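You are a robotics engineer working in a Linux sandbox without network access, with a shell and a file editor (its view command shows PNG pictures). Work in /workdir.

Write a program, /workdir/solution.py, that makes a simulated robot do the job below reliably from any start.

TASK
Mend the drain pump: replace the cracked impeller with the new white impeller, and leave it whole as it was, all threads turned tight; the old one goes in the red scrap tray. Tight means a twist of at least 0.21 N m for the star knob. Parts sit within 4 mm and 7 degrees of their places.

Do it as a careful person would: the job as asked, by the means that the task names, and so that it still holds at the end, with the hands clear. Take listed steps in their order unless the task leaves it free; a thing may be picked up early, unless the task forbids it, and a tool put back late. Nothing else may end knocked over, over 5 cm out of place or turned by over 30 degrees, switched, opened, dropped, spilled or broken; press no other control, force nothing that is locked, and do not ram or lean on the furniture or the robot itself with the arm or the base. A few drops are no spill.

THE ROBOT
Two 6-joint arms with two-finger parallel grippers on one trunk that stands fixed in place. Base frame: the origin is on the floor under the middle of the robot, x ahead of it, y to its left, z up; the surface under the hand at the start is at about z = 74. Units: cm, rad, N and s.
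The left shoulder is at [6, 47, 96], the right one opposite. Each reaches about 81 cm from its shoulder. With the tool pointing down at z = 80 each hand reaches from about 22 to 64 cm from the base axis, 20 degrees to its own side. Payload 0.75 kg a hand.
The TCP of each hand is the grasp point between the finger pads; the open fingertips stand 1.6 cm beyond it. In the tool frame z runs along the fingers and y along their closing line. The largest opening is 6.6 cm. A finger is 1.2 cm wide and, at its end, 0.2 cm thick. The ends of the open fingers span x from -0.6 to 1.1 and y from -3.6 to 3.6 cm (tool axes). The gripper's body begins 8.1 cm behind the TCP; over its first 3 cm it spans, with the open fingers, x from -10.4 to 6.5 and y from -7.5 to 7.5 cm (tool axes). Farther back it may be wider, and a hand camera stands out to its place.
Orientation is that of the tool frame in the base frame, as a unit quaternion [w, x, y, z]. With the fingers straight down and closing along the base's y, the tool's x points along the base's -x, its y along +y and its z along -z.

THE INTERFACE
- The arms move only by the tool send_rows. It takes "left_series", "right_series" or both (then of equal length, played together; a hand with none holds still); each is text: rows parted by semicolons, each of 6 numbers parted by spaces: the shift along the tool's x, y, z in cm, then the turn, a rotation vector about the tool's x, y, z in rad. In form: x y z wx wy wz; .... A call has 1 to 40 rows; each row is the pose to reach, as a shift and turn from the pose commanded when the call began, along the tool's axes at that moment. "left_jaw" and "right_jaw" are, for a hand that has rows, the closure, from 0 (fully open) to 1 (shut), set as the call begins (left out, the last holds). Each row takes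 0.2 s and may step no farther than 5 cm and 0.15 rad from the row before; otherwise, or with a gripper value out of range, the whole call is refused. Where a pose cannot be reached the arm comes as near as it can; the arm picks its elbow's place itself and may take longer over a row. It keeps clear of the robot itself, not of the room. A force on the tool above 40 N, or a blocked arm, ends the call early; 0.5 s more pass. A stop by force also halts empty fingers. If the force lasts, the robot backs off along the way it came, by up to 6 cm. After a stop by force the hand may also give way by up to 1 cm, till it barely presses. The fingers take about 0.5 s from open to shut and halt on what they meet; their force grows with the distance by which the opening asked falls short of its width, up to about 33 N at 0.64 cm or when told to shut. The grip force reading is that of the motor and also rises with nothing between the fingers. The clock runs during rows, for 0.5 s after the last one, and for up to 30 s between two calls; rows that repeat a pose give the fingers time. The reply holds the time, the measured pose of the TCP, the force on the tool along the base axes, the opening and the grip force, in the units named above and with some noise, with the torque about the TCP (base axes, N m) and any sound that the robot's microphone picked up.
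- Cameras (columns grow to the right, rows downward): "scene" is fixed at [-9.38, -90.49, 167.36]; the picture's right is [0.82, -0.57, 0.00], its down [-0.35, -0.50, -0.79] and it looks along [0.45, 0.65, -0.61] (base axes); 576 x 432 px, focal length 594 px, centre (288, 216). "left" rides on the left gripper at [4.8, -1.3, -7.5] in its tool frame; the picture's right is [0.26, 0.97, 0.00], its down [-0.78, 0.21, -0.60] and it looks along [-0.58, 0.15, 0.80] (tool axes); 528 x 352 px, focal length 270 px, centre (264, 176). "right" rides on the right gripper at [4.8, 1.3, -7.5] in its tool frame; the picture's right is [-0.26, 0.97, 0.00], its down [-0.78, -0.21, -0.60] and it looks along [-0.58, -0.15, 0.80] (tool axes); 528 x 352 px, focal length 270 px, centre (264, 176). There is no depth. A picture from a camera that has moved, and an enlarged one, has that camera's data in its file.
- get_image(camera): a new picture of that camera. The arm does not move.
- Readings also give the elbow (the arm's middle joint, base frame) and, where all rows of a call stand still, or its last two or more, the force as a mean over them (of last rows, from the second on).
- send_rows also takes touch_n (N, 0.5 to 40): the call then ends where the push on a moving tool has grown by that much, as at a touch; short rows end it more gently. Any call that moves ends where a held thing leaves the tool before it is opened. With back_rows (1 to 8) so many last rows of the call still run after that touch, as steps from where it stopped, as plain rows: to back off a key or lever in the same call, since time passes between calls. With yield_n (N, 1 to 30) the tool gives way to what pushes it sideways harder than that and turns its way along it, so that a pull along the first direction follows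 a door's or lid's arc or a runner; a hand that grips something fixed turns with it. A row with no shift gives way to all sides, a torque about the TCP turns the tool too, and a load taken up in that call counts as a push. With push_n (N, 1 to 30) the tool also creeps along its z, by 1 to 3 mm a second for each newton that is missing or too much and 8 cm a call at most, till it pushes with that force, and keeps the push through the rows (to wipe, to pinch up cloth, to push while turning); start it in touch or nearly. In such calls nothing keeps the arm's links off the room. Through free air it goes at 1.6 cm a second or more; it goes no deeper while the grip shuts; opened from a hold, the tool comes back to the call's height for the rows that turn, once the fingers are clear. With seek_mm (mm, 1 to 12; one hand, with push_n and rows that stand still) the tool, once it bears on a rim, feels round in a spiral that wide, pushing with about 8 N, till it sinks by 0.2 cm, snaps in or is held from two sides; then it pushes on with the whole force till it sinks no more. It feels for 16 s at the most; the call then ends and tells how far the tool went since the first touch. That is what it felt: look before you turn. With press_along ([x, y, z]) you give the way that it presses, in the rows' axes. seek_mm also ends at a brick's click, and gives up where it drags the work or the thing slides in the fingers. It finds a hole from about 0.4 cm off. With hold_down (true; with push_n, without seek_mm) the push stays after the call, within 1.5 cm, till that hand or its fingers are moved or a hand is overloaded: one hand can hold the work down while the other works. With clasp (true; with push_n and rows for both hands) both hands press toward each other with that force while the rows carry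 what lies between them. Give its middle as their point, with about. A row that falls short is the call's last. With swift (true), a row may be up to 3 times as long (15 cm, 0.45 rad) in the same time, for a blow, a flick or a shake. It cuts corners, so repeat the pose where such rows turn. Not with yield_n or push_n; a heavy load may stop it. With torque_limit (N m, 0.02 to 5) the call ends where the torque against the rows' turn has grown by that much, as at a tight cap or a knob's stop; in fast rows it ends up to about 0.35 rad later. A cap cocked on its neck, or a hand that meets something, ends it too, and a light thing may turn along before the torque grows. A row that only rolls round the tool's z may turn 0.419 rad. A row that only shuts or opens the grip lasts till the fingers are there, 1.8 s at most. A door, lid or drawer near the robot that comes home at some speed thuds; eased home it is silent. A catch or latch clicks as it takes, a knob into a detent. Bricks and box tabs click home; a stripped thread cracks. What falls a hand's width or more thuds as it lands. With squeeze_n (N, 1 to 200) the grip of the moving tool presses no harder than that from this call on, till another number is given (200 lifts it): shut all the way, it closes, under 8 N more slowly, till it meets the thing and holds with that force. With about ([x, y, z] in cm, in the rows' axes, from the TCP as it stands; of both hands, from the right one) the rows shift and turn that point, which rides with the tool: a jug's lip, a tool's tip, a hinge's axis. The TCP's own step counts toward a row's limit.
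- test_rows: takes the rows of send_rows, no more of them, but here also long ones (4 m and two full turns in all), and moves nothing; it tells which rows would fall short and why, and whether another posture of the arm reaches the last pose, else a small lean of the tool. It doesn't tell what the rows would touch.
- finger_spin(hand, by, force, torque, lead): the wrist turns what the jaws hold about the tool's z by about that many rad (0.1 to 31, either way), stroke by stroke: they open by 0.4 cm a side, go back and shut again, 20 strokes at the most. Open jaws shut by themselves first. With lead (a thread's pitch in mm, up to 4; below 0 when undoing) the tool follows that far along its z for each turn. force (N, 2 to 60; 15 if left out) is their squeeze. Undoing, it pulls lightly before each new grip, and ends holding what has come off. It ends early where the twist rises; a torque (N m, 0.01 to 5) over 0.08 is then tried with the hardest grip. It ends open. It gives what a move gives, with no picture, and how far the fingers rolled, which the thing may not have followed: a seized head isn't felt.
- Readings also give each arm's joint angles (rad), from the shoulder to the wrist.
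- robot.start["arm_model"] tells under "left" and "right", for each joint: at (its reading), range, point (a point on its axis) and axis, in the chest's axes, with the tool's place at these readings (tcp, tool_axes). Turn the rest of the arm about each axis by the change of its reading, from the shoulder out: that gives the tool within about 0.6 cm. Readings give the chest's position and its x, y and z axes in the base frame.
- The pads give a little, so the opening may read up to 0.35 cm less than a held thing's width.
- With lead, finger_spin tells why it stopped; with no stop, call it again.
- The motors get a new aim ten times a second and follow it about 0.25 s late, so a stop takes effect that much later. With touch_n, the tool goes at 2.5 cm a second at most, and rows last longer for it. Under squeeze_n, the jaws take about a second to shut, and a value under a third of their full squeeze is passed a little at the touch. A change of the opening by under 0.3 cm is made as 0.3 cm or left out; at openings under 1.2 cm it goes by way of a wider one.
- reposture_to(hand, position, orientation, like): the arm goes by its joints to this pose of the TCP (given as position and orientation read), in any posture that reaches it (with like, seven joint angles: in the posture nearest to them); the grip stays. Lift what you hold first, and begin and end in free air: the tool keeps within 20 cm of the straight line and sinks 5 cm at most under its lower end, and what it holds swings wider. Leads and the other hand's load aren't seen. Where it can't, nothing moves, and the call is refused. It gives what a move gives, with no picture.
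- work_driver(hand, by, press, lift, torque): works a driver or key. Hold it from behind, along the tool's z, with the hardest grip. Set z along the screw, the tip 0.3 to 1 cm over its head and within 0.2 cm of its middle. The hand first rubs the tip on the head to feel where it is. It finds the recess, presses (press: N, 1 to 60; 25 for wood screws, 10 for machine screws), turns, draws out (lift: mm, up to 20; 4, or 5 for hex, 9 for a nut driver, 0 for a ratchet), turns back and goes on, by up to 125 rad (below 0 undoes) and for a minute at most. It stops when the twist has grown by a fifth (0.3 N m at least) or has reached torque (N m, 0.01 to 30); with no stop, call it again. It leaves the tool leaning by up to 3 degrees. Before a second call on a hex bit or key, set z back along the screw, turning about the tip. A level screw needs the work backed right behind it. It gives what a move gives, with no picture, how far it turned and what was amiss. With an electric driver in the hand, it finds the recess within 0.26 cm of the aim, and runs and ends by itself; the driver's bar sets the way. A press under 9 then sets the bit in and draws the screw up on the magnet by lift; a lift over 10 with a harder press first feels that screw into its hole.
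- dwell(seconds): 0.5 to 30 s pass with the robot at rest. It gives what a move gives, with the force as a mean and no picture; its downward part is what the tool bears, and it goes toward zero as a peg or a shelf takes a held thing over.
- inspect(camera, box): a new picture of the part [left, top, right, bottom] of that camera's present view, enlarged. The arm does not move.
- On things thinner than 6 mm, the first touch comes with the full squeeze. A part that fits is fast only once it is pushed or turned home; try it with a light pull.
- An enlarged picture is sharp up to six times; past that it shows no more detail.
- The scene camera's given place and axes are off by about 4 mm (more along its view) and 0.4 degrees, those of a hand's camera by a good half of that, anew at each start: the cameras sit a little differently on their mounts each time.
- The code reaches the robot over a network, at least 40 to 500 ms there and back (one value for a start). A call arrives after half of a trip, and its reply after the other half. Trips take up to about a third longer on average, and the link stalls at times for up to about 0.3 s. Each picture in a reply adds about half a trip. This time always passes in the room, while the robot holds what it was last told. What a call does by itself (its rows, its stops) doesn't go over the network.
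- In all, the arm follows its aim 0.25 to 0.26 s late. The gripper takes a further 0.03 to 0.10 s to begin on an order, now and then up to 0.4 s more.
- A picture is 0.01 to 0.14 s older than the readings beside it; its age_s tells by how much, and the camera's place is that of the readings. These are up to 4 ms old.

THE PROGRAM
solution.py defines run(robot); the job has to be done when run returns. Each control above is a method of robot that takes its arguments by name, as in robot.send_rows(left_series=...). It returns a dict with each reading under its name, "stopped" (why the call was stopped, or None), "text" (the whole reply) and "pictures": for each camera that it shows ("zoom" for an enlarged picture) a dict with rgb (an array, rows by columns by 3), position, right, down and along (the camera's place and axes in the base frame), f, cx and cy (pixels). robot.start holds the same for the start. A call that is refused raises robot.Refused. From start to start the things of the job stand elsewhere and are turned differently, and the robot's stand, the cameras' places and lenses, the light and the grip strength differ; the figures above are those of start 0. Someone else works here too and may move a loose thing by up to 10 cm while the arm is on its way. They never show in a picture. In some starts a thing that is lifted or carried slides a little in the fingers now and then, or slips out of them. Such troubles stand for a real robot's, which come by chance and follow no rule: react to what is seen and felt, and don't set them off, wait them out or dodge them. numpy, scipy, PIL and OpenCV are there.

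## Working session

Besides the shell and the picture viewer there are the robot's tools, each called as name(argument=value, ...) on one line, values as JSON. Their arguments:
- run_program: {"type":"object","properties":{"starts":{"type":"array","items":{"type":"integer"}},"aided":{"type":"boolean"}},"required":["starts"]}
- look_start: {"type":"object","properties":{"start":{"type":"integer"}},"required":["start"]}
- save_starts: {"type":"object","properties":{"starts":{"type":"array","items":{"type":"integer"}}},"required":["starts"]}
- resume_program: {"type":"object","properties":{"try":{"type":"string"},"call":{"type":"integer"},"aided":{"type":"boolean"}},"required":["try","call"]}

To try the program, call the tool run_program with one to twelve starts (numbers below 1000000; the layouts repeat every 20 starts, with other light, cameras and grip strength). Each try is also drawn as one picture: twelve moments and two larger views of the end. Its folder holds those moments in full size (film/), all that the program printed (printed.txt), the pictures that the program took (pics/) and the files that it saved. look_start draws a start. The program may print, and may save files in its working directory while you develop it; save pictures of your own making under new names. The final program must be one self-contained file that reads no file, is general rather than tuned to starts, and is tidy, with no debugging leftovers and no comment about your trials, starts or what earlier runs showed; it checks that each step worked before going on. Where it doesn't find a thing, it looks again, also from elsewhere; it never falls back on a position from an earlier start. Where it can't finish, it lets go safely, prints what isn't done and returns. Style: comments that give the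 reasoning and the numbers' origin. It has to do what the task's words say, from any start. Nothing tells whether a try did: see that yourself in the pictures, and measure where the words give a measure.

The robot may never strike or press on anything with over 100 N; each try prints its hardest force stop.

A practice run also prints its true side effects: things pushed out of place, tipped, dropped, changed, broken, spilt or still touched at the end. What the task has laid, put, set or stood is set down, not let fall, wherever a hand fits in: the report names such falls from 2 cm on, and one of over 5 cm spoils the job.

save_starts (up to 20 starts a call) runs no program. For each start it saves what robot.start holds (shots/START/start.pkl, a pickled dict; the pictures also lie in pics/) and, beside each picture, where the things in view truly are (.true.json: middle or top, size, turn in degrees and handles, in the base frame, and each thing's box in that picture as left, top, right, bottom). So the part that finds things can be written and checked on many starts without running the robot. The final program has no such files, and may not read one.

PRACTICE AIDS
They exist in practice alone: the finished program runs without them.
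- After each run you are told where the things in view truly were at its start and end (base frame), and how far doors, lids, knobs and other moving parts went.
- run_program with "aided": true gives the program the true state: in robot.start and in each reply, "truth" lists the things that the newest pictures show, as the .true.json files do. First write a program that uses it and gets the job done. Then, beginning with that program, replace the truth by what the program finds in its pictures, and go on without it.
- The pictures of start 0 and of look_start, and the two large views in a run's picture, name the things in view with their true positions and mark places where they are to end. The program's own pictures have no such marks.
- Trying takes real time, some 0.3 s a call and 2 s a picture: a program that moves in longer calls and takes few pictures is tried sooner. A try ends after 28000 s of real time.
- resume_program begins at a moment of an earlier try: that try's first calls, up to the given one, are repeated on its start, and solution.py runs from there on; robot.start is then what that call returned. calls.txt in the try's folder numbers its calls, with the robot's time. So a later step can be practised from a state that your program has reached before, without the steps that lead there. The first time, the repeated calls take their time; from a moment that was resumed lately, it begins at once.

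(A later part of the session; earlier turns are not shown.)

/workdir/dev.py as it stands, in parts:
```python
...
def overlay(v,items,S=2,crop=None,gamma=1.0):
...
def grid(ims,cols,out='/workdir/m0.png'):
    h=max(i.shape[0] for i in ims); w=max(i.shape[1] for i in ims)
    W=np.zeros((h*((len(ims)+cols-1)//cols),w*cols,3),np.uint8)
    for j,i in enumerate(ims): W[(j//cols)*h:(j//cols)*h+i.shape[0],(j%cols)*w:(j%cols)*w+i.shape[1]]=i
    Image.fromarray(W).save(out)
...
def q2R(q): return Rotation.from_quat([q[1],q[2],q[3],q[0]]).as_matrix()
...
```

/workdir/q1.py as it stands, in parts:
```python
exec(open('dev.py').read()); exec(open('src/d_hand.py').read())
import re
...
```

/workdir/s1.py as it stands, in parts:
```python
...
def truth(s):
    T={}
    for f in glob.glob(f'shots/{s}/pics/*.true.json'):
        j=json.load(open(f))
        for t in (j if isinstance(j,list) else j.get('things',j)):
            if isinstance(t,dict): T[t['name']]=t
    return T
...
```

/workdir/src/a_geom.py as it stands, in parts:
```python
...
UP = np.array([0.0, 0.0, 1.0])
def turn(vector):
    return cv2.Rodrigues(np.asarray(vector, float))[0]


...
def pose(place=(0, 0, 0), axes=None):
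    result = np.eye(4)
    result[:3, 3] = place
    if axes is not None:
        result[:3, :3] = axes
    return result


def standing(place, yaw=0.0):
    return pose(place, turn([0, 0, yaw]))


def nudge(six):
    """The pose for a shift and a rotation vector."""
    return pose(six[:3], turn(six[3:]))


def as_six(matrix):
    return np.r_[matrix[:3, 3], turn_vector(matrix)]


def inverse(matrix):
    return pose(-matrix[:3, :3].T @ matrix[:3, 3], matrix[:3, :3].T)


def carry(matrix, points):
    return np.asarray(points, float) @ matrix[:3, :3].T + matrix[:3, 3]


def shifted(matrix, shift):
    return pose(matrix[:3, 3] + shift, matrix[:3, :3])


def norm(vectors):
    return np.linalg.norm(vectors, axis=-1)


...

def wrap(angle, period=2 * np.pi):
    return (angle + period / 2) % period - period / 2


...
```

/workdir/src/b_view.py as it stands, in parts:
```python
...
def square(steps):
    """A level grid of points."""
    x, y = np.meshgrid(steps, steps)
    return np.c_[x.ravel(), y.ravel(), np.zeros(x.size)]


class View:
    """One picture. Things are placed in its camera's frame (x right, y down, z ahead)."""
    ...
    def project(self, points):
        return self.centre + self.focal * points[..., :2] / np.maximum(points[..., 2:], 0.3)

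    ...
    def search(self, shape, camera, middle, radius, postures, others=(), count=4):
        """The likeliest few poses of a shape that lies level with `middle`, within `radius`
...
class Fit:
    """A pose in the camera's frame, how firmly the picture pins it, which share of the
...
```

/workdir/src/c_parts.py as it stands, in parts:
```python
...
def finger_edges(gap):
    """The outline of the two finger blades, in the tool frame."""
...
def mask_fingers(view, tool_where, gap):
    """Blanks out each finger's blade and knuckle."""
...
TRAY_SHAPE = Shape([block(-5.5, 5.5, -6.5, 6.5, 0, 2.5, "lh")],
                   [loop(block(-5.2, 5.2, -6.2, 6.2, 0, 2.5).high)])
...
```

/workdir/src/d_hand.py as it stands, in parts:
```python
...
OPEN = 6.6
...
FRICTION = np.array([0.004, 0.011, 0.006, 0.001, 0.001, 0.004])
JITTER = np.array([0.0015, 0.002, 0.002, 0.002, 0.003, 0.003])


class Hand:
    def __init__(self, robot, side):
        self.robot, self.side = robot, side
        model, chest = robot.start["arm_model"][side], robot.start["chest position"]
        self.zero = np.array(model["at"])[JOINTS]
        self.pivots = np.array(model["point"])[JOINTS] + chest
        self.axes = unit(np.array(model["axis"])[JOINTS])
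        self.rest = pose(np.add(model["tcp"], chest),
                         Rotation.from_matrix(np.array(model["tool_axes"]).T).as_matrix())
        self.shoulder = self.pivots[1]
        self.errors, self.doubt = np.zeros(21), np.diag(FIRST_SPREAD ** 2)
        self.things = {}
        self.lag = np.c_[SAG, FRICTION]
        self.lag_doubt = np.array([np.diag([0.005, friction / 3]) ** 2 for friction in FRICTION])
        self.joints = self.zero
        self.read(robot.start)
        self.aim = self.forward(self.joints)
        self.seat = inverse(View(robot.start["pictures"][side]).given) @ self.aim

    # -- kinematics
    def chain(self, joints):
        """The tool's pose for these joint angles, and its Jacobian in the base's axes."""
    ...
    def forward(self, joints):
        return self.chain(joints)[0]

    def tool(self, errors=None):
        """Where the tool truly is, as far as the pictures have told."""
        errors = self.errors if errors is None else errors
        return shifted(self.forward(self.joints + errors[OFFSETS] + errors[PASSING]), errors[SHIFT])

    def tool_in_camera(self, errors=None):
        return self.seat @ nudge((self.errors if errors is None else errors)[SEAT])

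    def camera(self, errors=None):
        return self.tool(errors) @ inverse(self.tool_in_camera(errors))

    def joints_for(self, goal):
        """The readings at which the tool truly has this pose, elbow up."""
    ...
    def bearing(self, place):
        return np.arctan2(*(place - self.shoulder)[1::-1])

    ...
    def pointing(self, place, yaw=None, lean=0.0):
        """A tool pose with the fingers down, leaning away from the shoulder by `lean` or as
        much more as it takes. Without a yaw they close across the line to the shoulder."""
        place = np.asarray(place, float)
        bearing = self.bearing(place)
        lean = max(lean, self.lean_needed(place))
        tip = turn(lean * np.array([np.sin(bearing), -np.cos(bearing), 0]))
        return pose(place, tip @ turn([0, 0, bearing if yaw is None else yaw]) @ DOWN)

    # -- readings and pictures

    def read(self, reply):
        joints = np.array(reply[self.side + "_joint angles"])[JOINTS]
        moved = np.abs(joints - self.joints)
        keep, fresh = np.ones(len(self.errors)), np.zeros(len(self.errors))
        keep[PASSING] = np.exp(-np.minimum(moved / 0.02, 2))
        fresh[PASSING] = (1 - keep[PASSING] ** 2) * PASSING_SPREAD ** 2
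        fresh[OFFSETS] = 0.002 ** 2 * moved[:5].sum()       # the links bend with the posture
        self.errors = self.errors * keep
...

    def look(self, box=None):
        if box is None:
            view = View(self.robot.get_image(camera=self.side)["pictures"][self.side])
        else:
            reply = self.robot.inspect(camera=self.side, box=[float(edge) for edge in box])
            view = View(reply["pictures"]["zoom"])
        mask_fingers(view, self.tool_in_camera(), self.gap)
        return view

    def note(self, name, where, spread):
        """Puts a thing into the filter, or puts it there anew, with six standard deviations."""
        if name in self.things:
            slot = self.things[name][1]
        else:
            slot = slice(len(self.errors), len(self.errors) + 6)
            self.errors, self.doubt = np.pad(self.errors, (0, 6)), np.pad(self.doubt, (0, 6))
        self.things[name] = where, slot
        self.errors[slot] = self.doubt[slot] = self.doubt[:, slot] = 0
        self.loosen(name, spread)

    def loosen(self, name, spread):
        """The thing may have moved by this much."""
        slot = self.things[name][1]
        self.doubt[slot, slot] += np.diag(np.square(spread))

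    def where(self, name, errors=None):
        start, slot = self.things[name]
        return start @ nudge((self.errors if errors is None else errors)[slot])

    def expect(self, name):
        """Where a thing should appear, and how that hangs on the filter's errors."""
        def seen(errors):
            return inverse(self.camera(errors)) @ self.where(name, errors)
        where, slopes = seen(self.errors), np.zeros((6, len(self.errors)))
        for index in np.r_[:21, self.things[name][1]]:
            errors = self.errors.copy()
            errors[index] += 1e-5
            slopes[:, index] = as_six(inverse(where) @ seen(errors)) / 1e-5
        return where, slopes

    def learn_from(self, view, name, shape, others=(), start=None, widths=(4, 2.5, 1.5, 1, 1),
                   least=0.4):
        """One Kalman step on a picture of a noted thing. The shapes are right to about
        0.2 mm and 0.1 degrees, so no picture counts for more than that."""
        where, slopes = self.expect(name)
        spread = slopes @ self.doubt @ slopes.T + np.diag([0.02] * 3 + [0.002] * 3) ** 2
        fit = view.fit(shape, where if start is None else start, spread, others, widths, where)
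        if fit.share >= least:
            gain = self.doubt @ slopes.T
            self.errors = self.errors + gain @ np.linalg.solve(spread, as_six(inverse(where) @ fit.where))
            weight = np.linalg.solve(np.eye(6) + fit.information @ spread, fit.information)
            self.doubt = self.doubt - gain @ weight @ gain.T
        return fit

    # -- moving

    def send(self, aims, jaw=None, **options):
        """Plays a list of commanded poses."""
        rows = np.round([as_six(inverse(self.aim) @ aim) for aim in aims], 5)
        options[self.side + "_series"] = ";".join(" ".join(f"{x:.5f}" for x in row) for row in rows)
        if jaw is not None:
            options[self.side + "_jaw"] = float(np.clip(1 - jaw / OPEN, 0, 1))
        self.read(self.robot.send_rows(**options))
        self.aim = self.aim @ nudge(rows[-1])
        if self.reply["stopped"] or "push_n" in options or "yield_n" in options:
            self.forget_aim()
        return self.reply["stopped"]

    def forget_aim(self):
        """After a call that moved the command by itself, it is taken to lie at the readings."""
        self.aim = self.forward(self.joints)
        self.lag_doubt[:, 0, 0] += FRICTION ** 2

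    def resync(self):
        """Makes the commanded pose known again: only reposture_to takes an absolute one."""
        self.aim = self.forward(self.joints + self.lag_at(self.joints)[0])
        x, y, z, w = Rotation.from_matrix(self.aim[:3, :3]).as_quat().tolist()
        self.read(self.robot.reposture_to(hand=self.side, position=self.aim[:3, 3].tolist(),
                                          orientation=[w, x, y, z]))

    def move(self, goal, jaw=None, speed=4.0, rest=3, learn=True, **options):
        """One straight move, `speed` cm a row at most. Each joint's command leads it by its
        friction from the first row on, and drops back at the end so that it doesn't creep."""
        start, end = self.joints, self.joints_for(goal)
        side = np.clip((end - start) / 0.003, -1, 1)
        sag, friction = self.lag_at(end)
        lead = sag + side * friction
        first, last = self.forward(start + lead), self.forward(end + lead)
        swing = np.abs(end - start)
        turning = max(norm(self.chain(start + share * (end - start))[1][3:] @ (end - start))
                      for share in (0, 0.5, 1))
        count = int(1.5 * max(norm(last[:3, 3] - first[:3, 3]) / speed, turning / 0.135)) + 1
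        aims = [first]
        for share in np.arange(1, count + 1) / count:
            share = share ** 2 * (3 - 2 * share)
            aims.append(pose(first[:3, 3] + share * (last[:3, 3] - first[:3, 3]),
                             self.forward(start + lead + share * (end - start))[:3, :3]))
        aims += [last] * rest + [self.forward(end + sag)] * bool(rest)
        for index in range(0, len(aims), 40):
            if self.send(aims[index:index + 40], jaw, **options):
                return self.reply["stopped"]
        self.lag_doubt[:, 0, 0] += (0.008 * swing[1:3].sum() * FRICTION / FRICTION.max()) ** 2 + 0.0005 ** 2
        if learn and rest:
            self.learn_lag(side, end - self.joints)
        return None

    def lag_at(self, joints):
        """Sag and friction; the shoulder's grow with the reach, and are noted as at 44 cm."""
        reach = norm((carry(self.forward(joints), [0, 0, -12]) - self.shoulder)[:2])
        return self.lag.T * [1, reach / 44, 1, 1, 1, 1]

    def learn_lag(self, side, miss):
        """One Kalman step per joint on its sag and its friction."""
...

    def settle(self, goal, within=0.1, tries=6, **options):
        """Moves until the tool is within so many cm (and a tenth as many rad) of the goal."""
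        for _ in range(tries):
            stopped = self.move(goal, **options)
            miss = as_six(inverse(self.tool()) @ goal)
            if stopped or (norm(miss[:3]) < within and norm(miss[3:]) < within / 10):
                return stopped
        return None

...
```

```bash
cd /workdir && python3 - <<'EOF'
s=open('src/d_hand.py').read()
# ---- constants
s=s.replace('''JITTER = np.array([0.0015, 0.002, 0.002, 0.002, 0.003, 0.003])

''','''JITTER = np.array([0.0015, 0.002, 0.002, 0.002, 0.003, 0.003])
STIFFNESS = np.array([110, 235, 205, 53, 85, 25]) * 100.0   # N cm per rad, from the force readings
SEEN = 0.5      # a true fit finds 0.6 to 0.9 of an outline, a chance fit under 0.4


class Setback(Exception):
    """A step went wrong in a way that a fresh look and a new attempt may mend."""

''')
s=s.replace('''        self.joints = self.zero
        self.read(robot.start)
        self.aim = self.forward(self.joints)
        self.seat = inverse(View(robot.start["pictures"][side]).given) @ self.aim
''','''        self.joints, self.push = self.zero, np.zeros(3)
        self.part = self.hold = None    # what it holds, and that thing's pose in the camera's frame
        self.read(robot.start)
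        self.aim = self.forward(self.joints)
        # The camera sits a little off its given place; the fingers in its picture tell by how much.
        view, fingers = View(robot.start["pictures"][side]), finger_edges(self.gap)
        given = inverse(view.given) @ self.aim
        fits = [view.fit(fingers, shifted(given, shift), [0.2, 0.2, 0.3] + [0.003] * 3,
                         widths=(8, 5, 3, 2, 1, 1), prior=given) for shift in square([-0.2, 0, 0.2])]
        self.seat = max(fits, key=Fit.merit).where
''')
s=s.replace('''    # -- readings and pictures
''','''    def facing(self, place, distance, twist=0.0, lean=0.0):
        """A tool pose that shows this place from that distance, above the fingers in the picture."""
        spot = carry(inverse(self.seat), [0, -0.3 * distance, distance])
        goal = self.pointing(place + distance * UP)
        for _ in range(4):
            goal = self.pointing(place - goal[:3, :3] @ spot, self.bearing(place) + twist, lean)
        return goal

    # -- readings and pictures
''')
a=s.index('    def look(self'); b=s.index('    def note(self')
s=s[:a]+'''    def look(self):
        reply = self.robot.get_image(camera=self.side)
        self.read(reply)
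        view = View(reply["pictures"][self.side])
        mask_fingers(view, self.tool_in_camera(), self.gap)
        return view

'''+s[b:]
s=s.replace('''    def where(self, name, errors=None):
        start, slot = self.things[name]''','''    def where(self, name, errors=None):
        start, slot = self.things[name]''')
a=s.index('    def expect(self'); b=s.index('    # -- moving')
s=s[:a]+'''    def expect(self, name):
        """Where a thing should appear, how that hangs on the filter's errors, and how far off
        it may be. The shapes are right to about 0.2 mm and 0.1 degrees, so it is never less."""
        def seen(errors):
            return inverse(self.camera(errors)) @ self.where(name, errors)
        where, slopes = seen(self.errors), np.zeros((6, len(self.errors)))
        for index in np.r_[:21, self.things[name][1]]:
            errors = self.errors.copy()
            errors[index] += 1e-5
            slopes[:, index] = as_six(inverse(where) @ seen(errors)) / 1e-5
        return where, slopes, slopes @ self.doubt @ slopes.T + variance([0.02] * 3 + [0.002] * 3)

    def observe(self, view, name, shape, others=(), drift=0.6):
        """Finds a noted thing near where it should appear, and makes one Kalman step on it.
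        It may have been shoved by about `drift` cm. Tells whether it was there."""
        where, _, spread = self.expect(name)
        loose = spread + variance([drift, drift, 0, 0, 0, drift / 8])
        thing, swing = self.where(name), min(int(25 * np.sqrt(loose[5, 5]) - 1), 5)
        postures = [pose(axes=turn([0, 0, 0.1 * step]) @ thing[:3, :3]) for step in range(-swing, swing + 1)]
        radius = min(2 * np.sqrt(loose[0, 0] + loose[1, 1]), 4)
        starts = view.search(shape, self.camera(), thing[:3, 3], radius, postures, others, 2)
        fit = max((view.fit(shape, start, loose, others, prior=where) for start in starts + [where]),
                  key=Fit.merit)
        if fit.share < SEEN or fit.count < 40:
            return False
        off = as_six(inverse(where) @ fit.where)
        if off @ fit.weight(spread) @ off > 30:     # too far off for the arm to be the cause
            self.loosen(name, np.abs(off) * [1, 1, 0, 0, 0, 1])
        where, slopes, spread = self.expect(name)
        fit = view.fit(shape, fit.where, spread, others, (1.5, 1, 1), where)
        gain = self.doubt @ slopes.T
        self.errors = self.errors + gain @ np.linalg.solve(spread, as_six(inverse(where) @ fit.where))
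        self.doubt = self.doubt - gain @ fit.weight(spread) @ gain.T
        return True

    def load(self):
        """What it holds, as something that hides things in a picture."""
        return [] if self.part is None else [(self.part.shape, self.hold)]

    def bringing(self, where):
        """The tool pose at which the held thing has this pose."""
        return where @ inverse(self.hold) @ self.tool_in_camera()

'''+s[b:]
a=s.index('    def send(self'); b=s.index('    def resync(self')
s=s[:a]+'''    def send(self, aims, jaw=None, **options):
        """Plays a list of commanded poses. Tells whether the torque limit ended them."""
        rows = np.round([as_six(inverse(self.aim) @ aim) for aim in aims], 5)
        options[self.side + "_series"] = ";".join(" ".join(f"{x:.5f}" for x in row) for row in rows)
        if jaw is not None:
            options[self.side + "_jaw"] = float(np.clip(1 - jaw / OPEN, 0, 1))
        self.read(self.robot.send_rows(**options))
        self.aim = self.aim @ nudge(rows[-1])
        stopped = self.reply["stopped"]
        if stopped:
            self.resync()
        if self.part is not None and self.gap < self.part.width - 1:
            raise Setback(f"the {self.part.name} slipped out of the fingers")
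        if stopped and not ("torque_limit" in options and "torque" in stopped):
            raise Setback(stopped)
        return bool(stopped)

'''+s[b:]
s=s.replace('''        self.aim = self.forward(self.joints + self.lag_at(self.joints)[0])
        x, y''','''        self.aim, self.push = self.forward(self.joints + self.lag_at(self.joints)[0]), np.zeros(3)
        x, y''')
a=s.index('    def move(self'); b=s.index('    def lag_at(self')
s=s[:a]+'''    def move(self, goal, jaw=None, speed=4.0, push=None):
        """One straight move, `speed` cm a row at most. Each joint's command leads it by its
        friction from the first row on, and drops back at the end so that it doesn't creep.
        With `push` (N, base axes) the move ends in touch, bearing on the work with that force."""
        start, end = self.joints, self.joints_for(goal)
        side = np.clip((end - start) / 0.003, -1, 1)
        sag, friction = self.lag_at(end)
        free = push is None and not self.push.any()
        before, self.push = self.push, np.zeros(3) if push is None else np.array(push, float)
        begin = start + sag + side * friction + self.strain(start, before)
        finish = end + sag + side * friction + self.strain(end, self.push)
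        first, last = self.forward(begin), self.forward(finish)
        turning = max(norm(self.chain(begin + share * (finish - begin))[1][3:] @ (finish - begin))
                      for share in (0, 0.5, 1))
        count = int(1.5 * max(norm(last[:3, 3] - first[:3, 3]) / speed, turning / 0.13)) + 1
        aims = [first]
        for share in np.arange(1, count + 1) / count:
            share = share ** 2 * (3 - 2 * share)
            aims.append(pose(first[:3, 3] + share * (last[:3, 3] - first[:3, 3]),
                             self.forward(begin + share * (finish - begin))[:3, :3]))
        aims += [last] * 3 + [self.forward(finish - side * friction)]
        for index in range(0, len(aims), 40):
            self.send(aims[index:index + 40], jaw)
        swing = np.abs(end - start)[1:3].sum()
        self.lag_doubt[:, 0, 0] += (0.008 * swing * FRICTION / FRICTION.max()) ** 2 + 0.0005 ** 2
        if free:
            self.learn_lag(side, end - self.joints)

    def strain(self, joints, force):
        """How far the soft joints' commands must lie beyond them to give this force."""
        return force @ self.chain(joints)[1][:3] / STIFFNESS

'''+s[b:]
a=s.index('    def settle(self')
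s=s[:a]+'''    def settle(self, goal, within=0.1, tries=4, **options):
        """Moves until the tool is within so many cm (and a tenth as many rad) of the goal."""
        for _ in range(tries):
            self.move(goal, **options)
            miss = as_six(inverse(self.tool()) @ goal)
            if norm(miss[:3]) < within and norm(miss[3:]) < within / 10:
                return

    def roll(self, angle, jaw=None, wait=0, step=0.4, **options):
        """Gives the jaws `wait` rows, then rolls the tool about its own axis."""
        count = int(np.ceil(abs(angle) / step))
        rolled = [self.aim @ standing([0, 0, 0], angle * (row + 1) / count) for row in range(count)]
        return self.send([self.aim] * wait + rolled, jaw, **options)

    def shut(self, part, squeeze=None):
        """Grips a part. The pads give, so the opening reads up to 0.35 cm under its width."""
        self.send([self.aim] * 6, 0, squeeze_n=squeeze or part.squeeze)
        if not -0.45 < self.gap - part.width < 0.2:
            raise Setback(f"the fingers stand {self.gap} cm apart at the {part.name}")

    def open(self, opening):
        self.part = None
        self.send([self.aim] * 4, opening)
'''
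open('src/d_hand.py','w').write(s)
s=open('src/a_geom.py').read()
s=s.replace('''def wrap(angle''','''def variance(spreads):
    return np.diag(np.square(spreads, dtype=float))


def wrap(angle''')
open('src/a_geom.py','w').write(s)
s=open('src/b_view.py').read()
s=s.rstrip()+'''

    def merit(self):
        return self.share ** 2 * self.count

    def weight(self, spread):
        """The inverse of the sum of its own covariance and `spread`."""
        return np.linalg.solve(np.eye(6) + self.information @ spread, self.information)
'''
open('src/b_view.py','w').write(s)
EOF
cat > g7.py <<'EOF'
from dev import *
exec(open('s1.py').read().split('ALL=')[0].split('import time,sys')[1])
ims=[]
for s in (0,5,8,10,11,13,14,18,19):
    S=pickle.load(open(f'shots/{s}/start.pkl','rb')); T=truth(s); t=T['red scrap tray']
    side='left'
    v=View(S['pictures'][side]); tool=pose(S[side+'_position'],q2R(S[side+'_orientation'])); mask_fingers(v,inverse(v.given)@tool,6.6)
    c=v.search(TRAY_SHAPE,v.given,np.r_[t['centre'][:2],74],5,[standing([0,0,0],a) for a in np.arange(0,3.1,np.pi/12)])
    f=max([v.fit(TRAY_SHAPE,w,[1,1,1,.06,.06,.2],widths=(5,4,2.5,1.5,1,1)) for w in c],key=Fit.merit); print(f.share,t['size'])
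    u=v.project(f.where[:3,3]); u=np.clip(u,[88,70],[440,282])
    ims.append(overlay(v,[(TRAY_SHAPE,f.where)],S=2.5,crop=[u[0]-88,u[1]-70,u[0]+88,u[1]+70]))
grid(ims,3)
EOF
python3 g7.py
```

```text
0.7620893123237547 [13.0, 11.0, 2.5]
0.6715584844729966 [13.0, 11.0, 2.5]
0.6967513038608316 [13.0, 11.0, 2.5]
0.666665607915624 [13.0, 11.0, 2.5]
0.743710584830028 [13.0, 11.0, 2.5]
0.5431281877853134 [13.0, 11.0, 2.5]
0.7342827370843548 [13.0, 11.0, 2.5]
0.7163288038265361 [13.0, 11.0, 2.5]
0.5968145716337854 [13.0, 11.0, 2.5]
```

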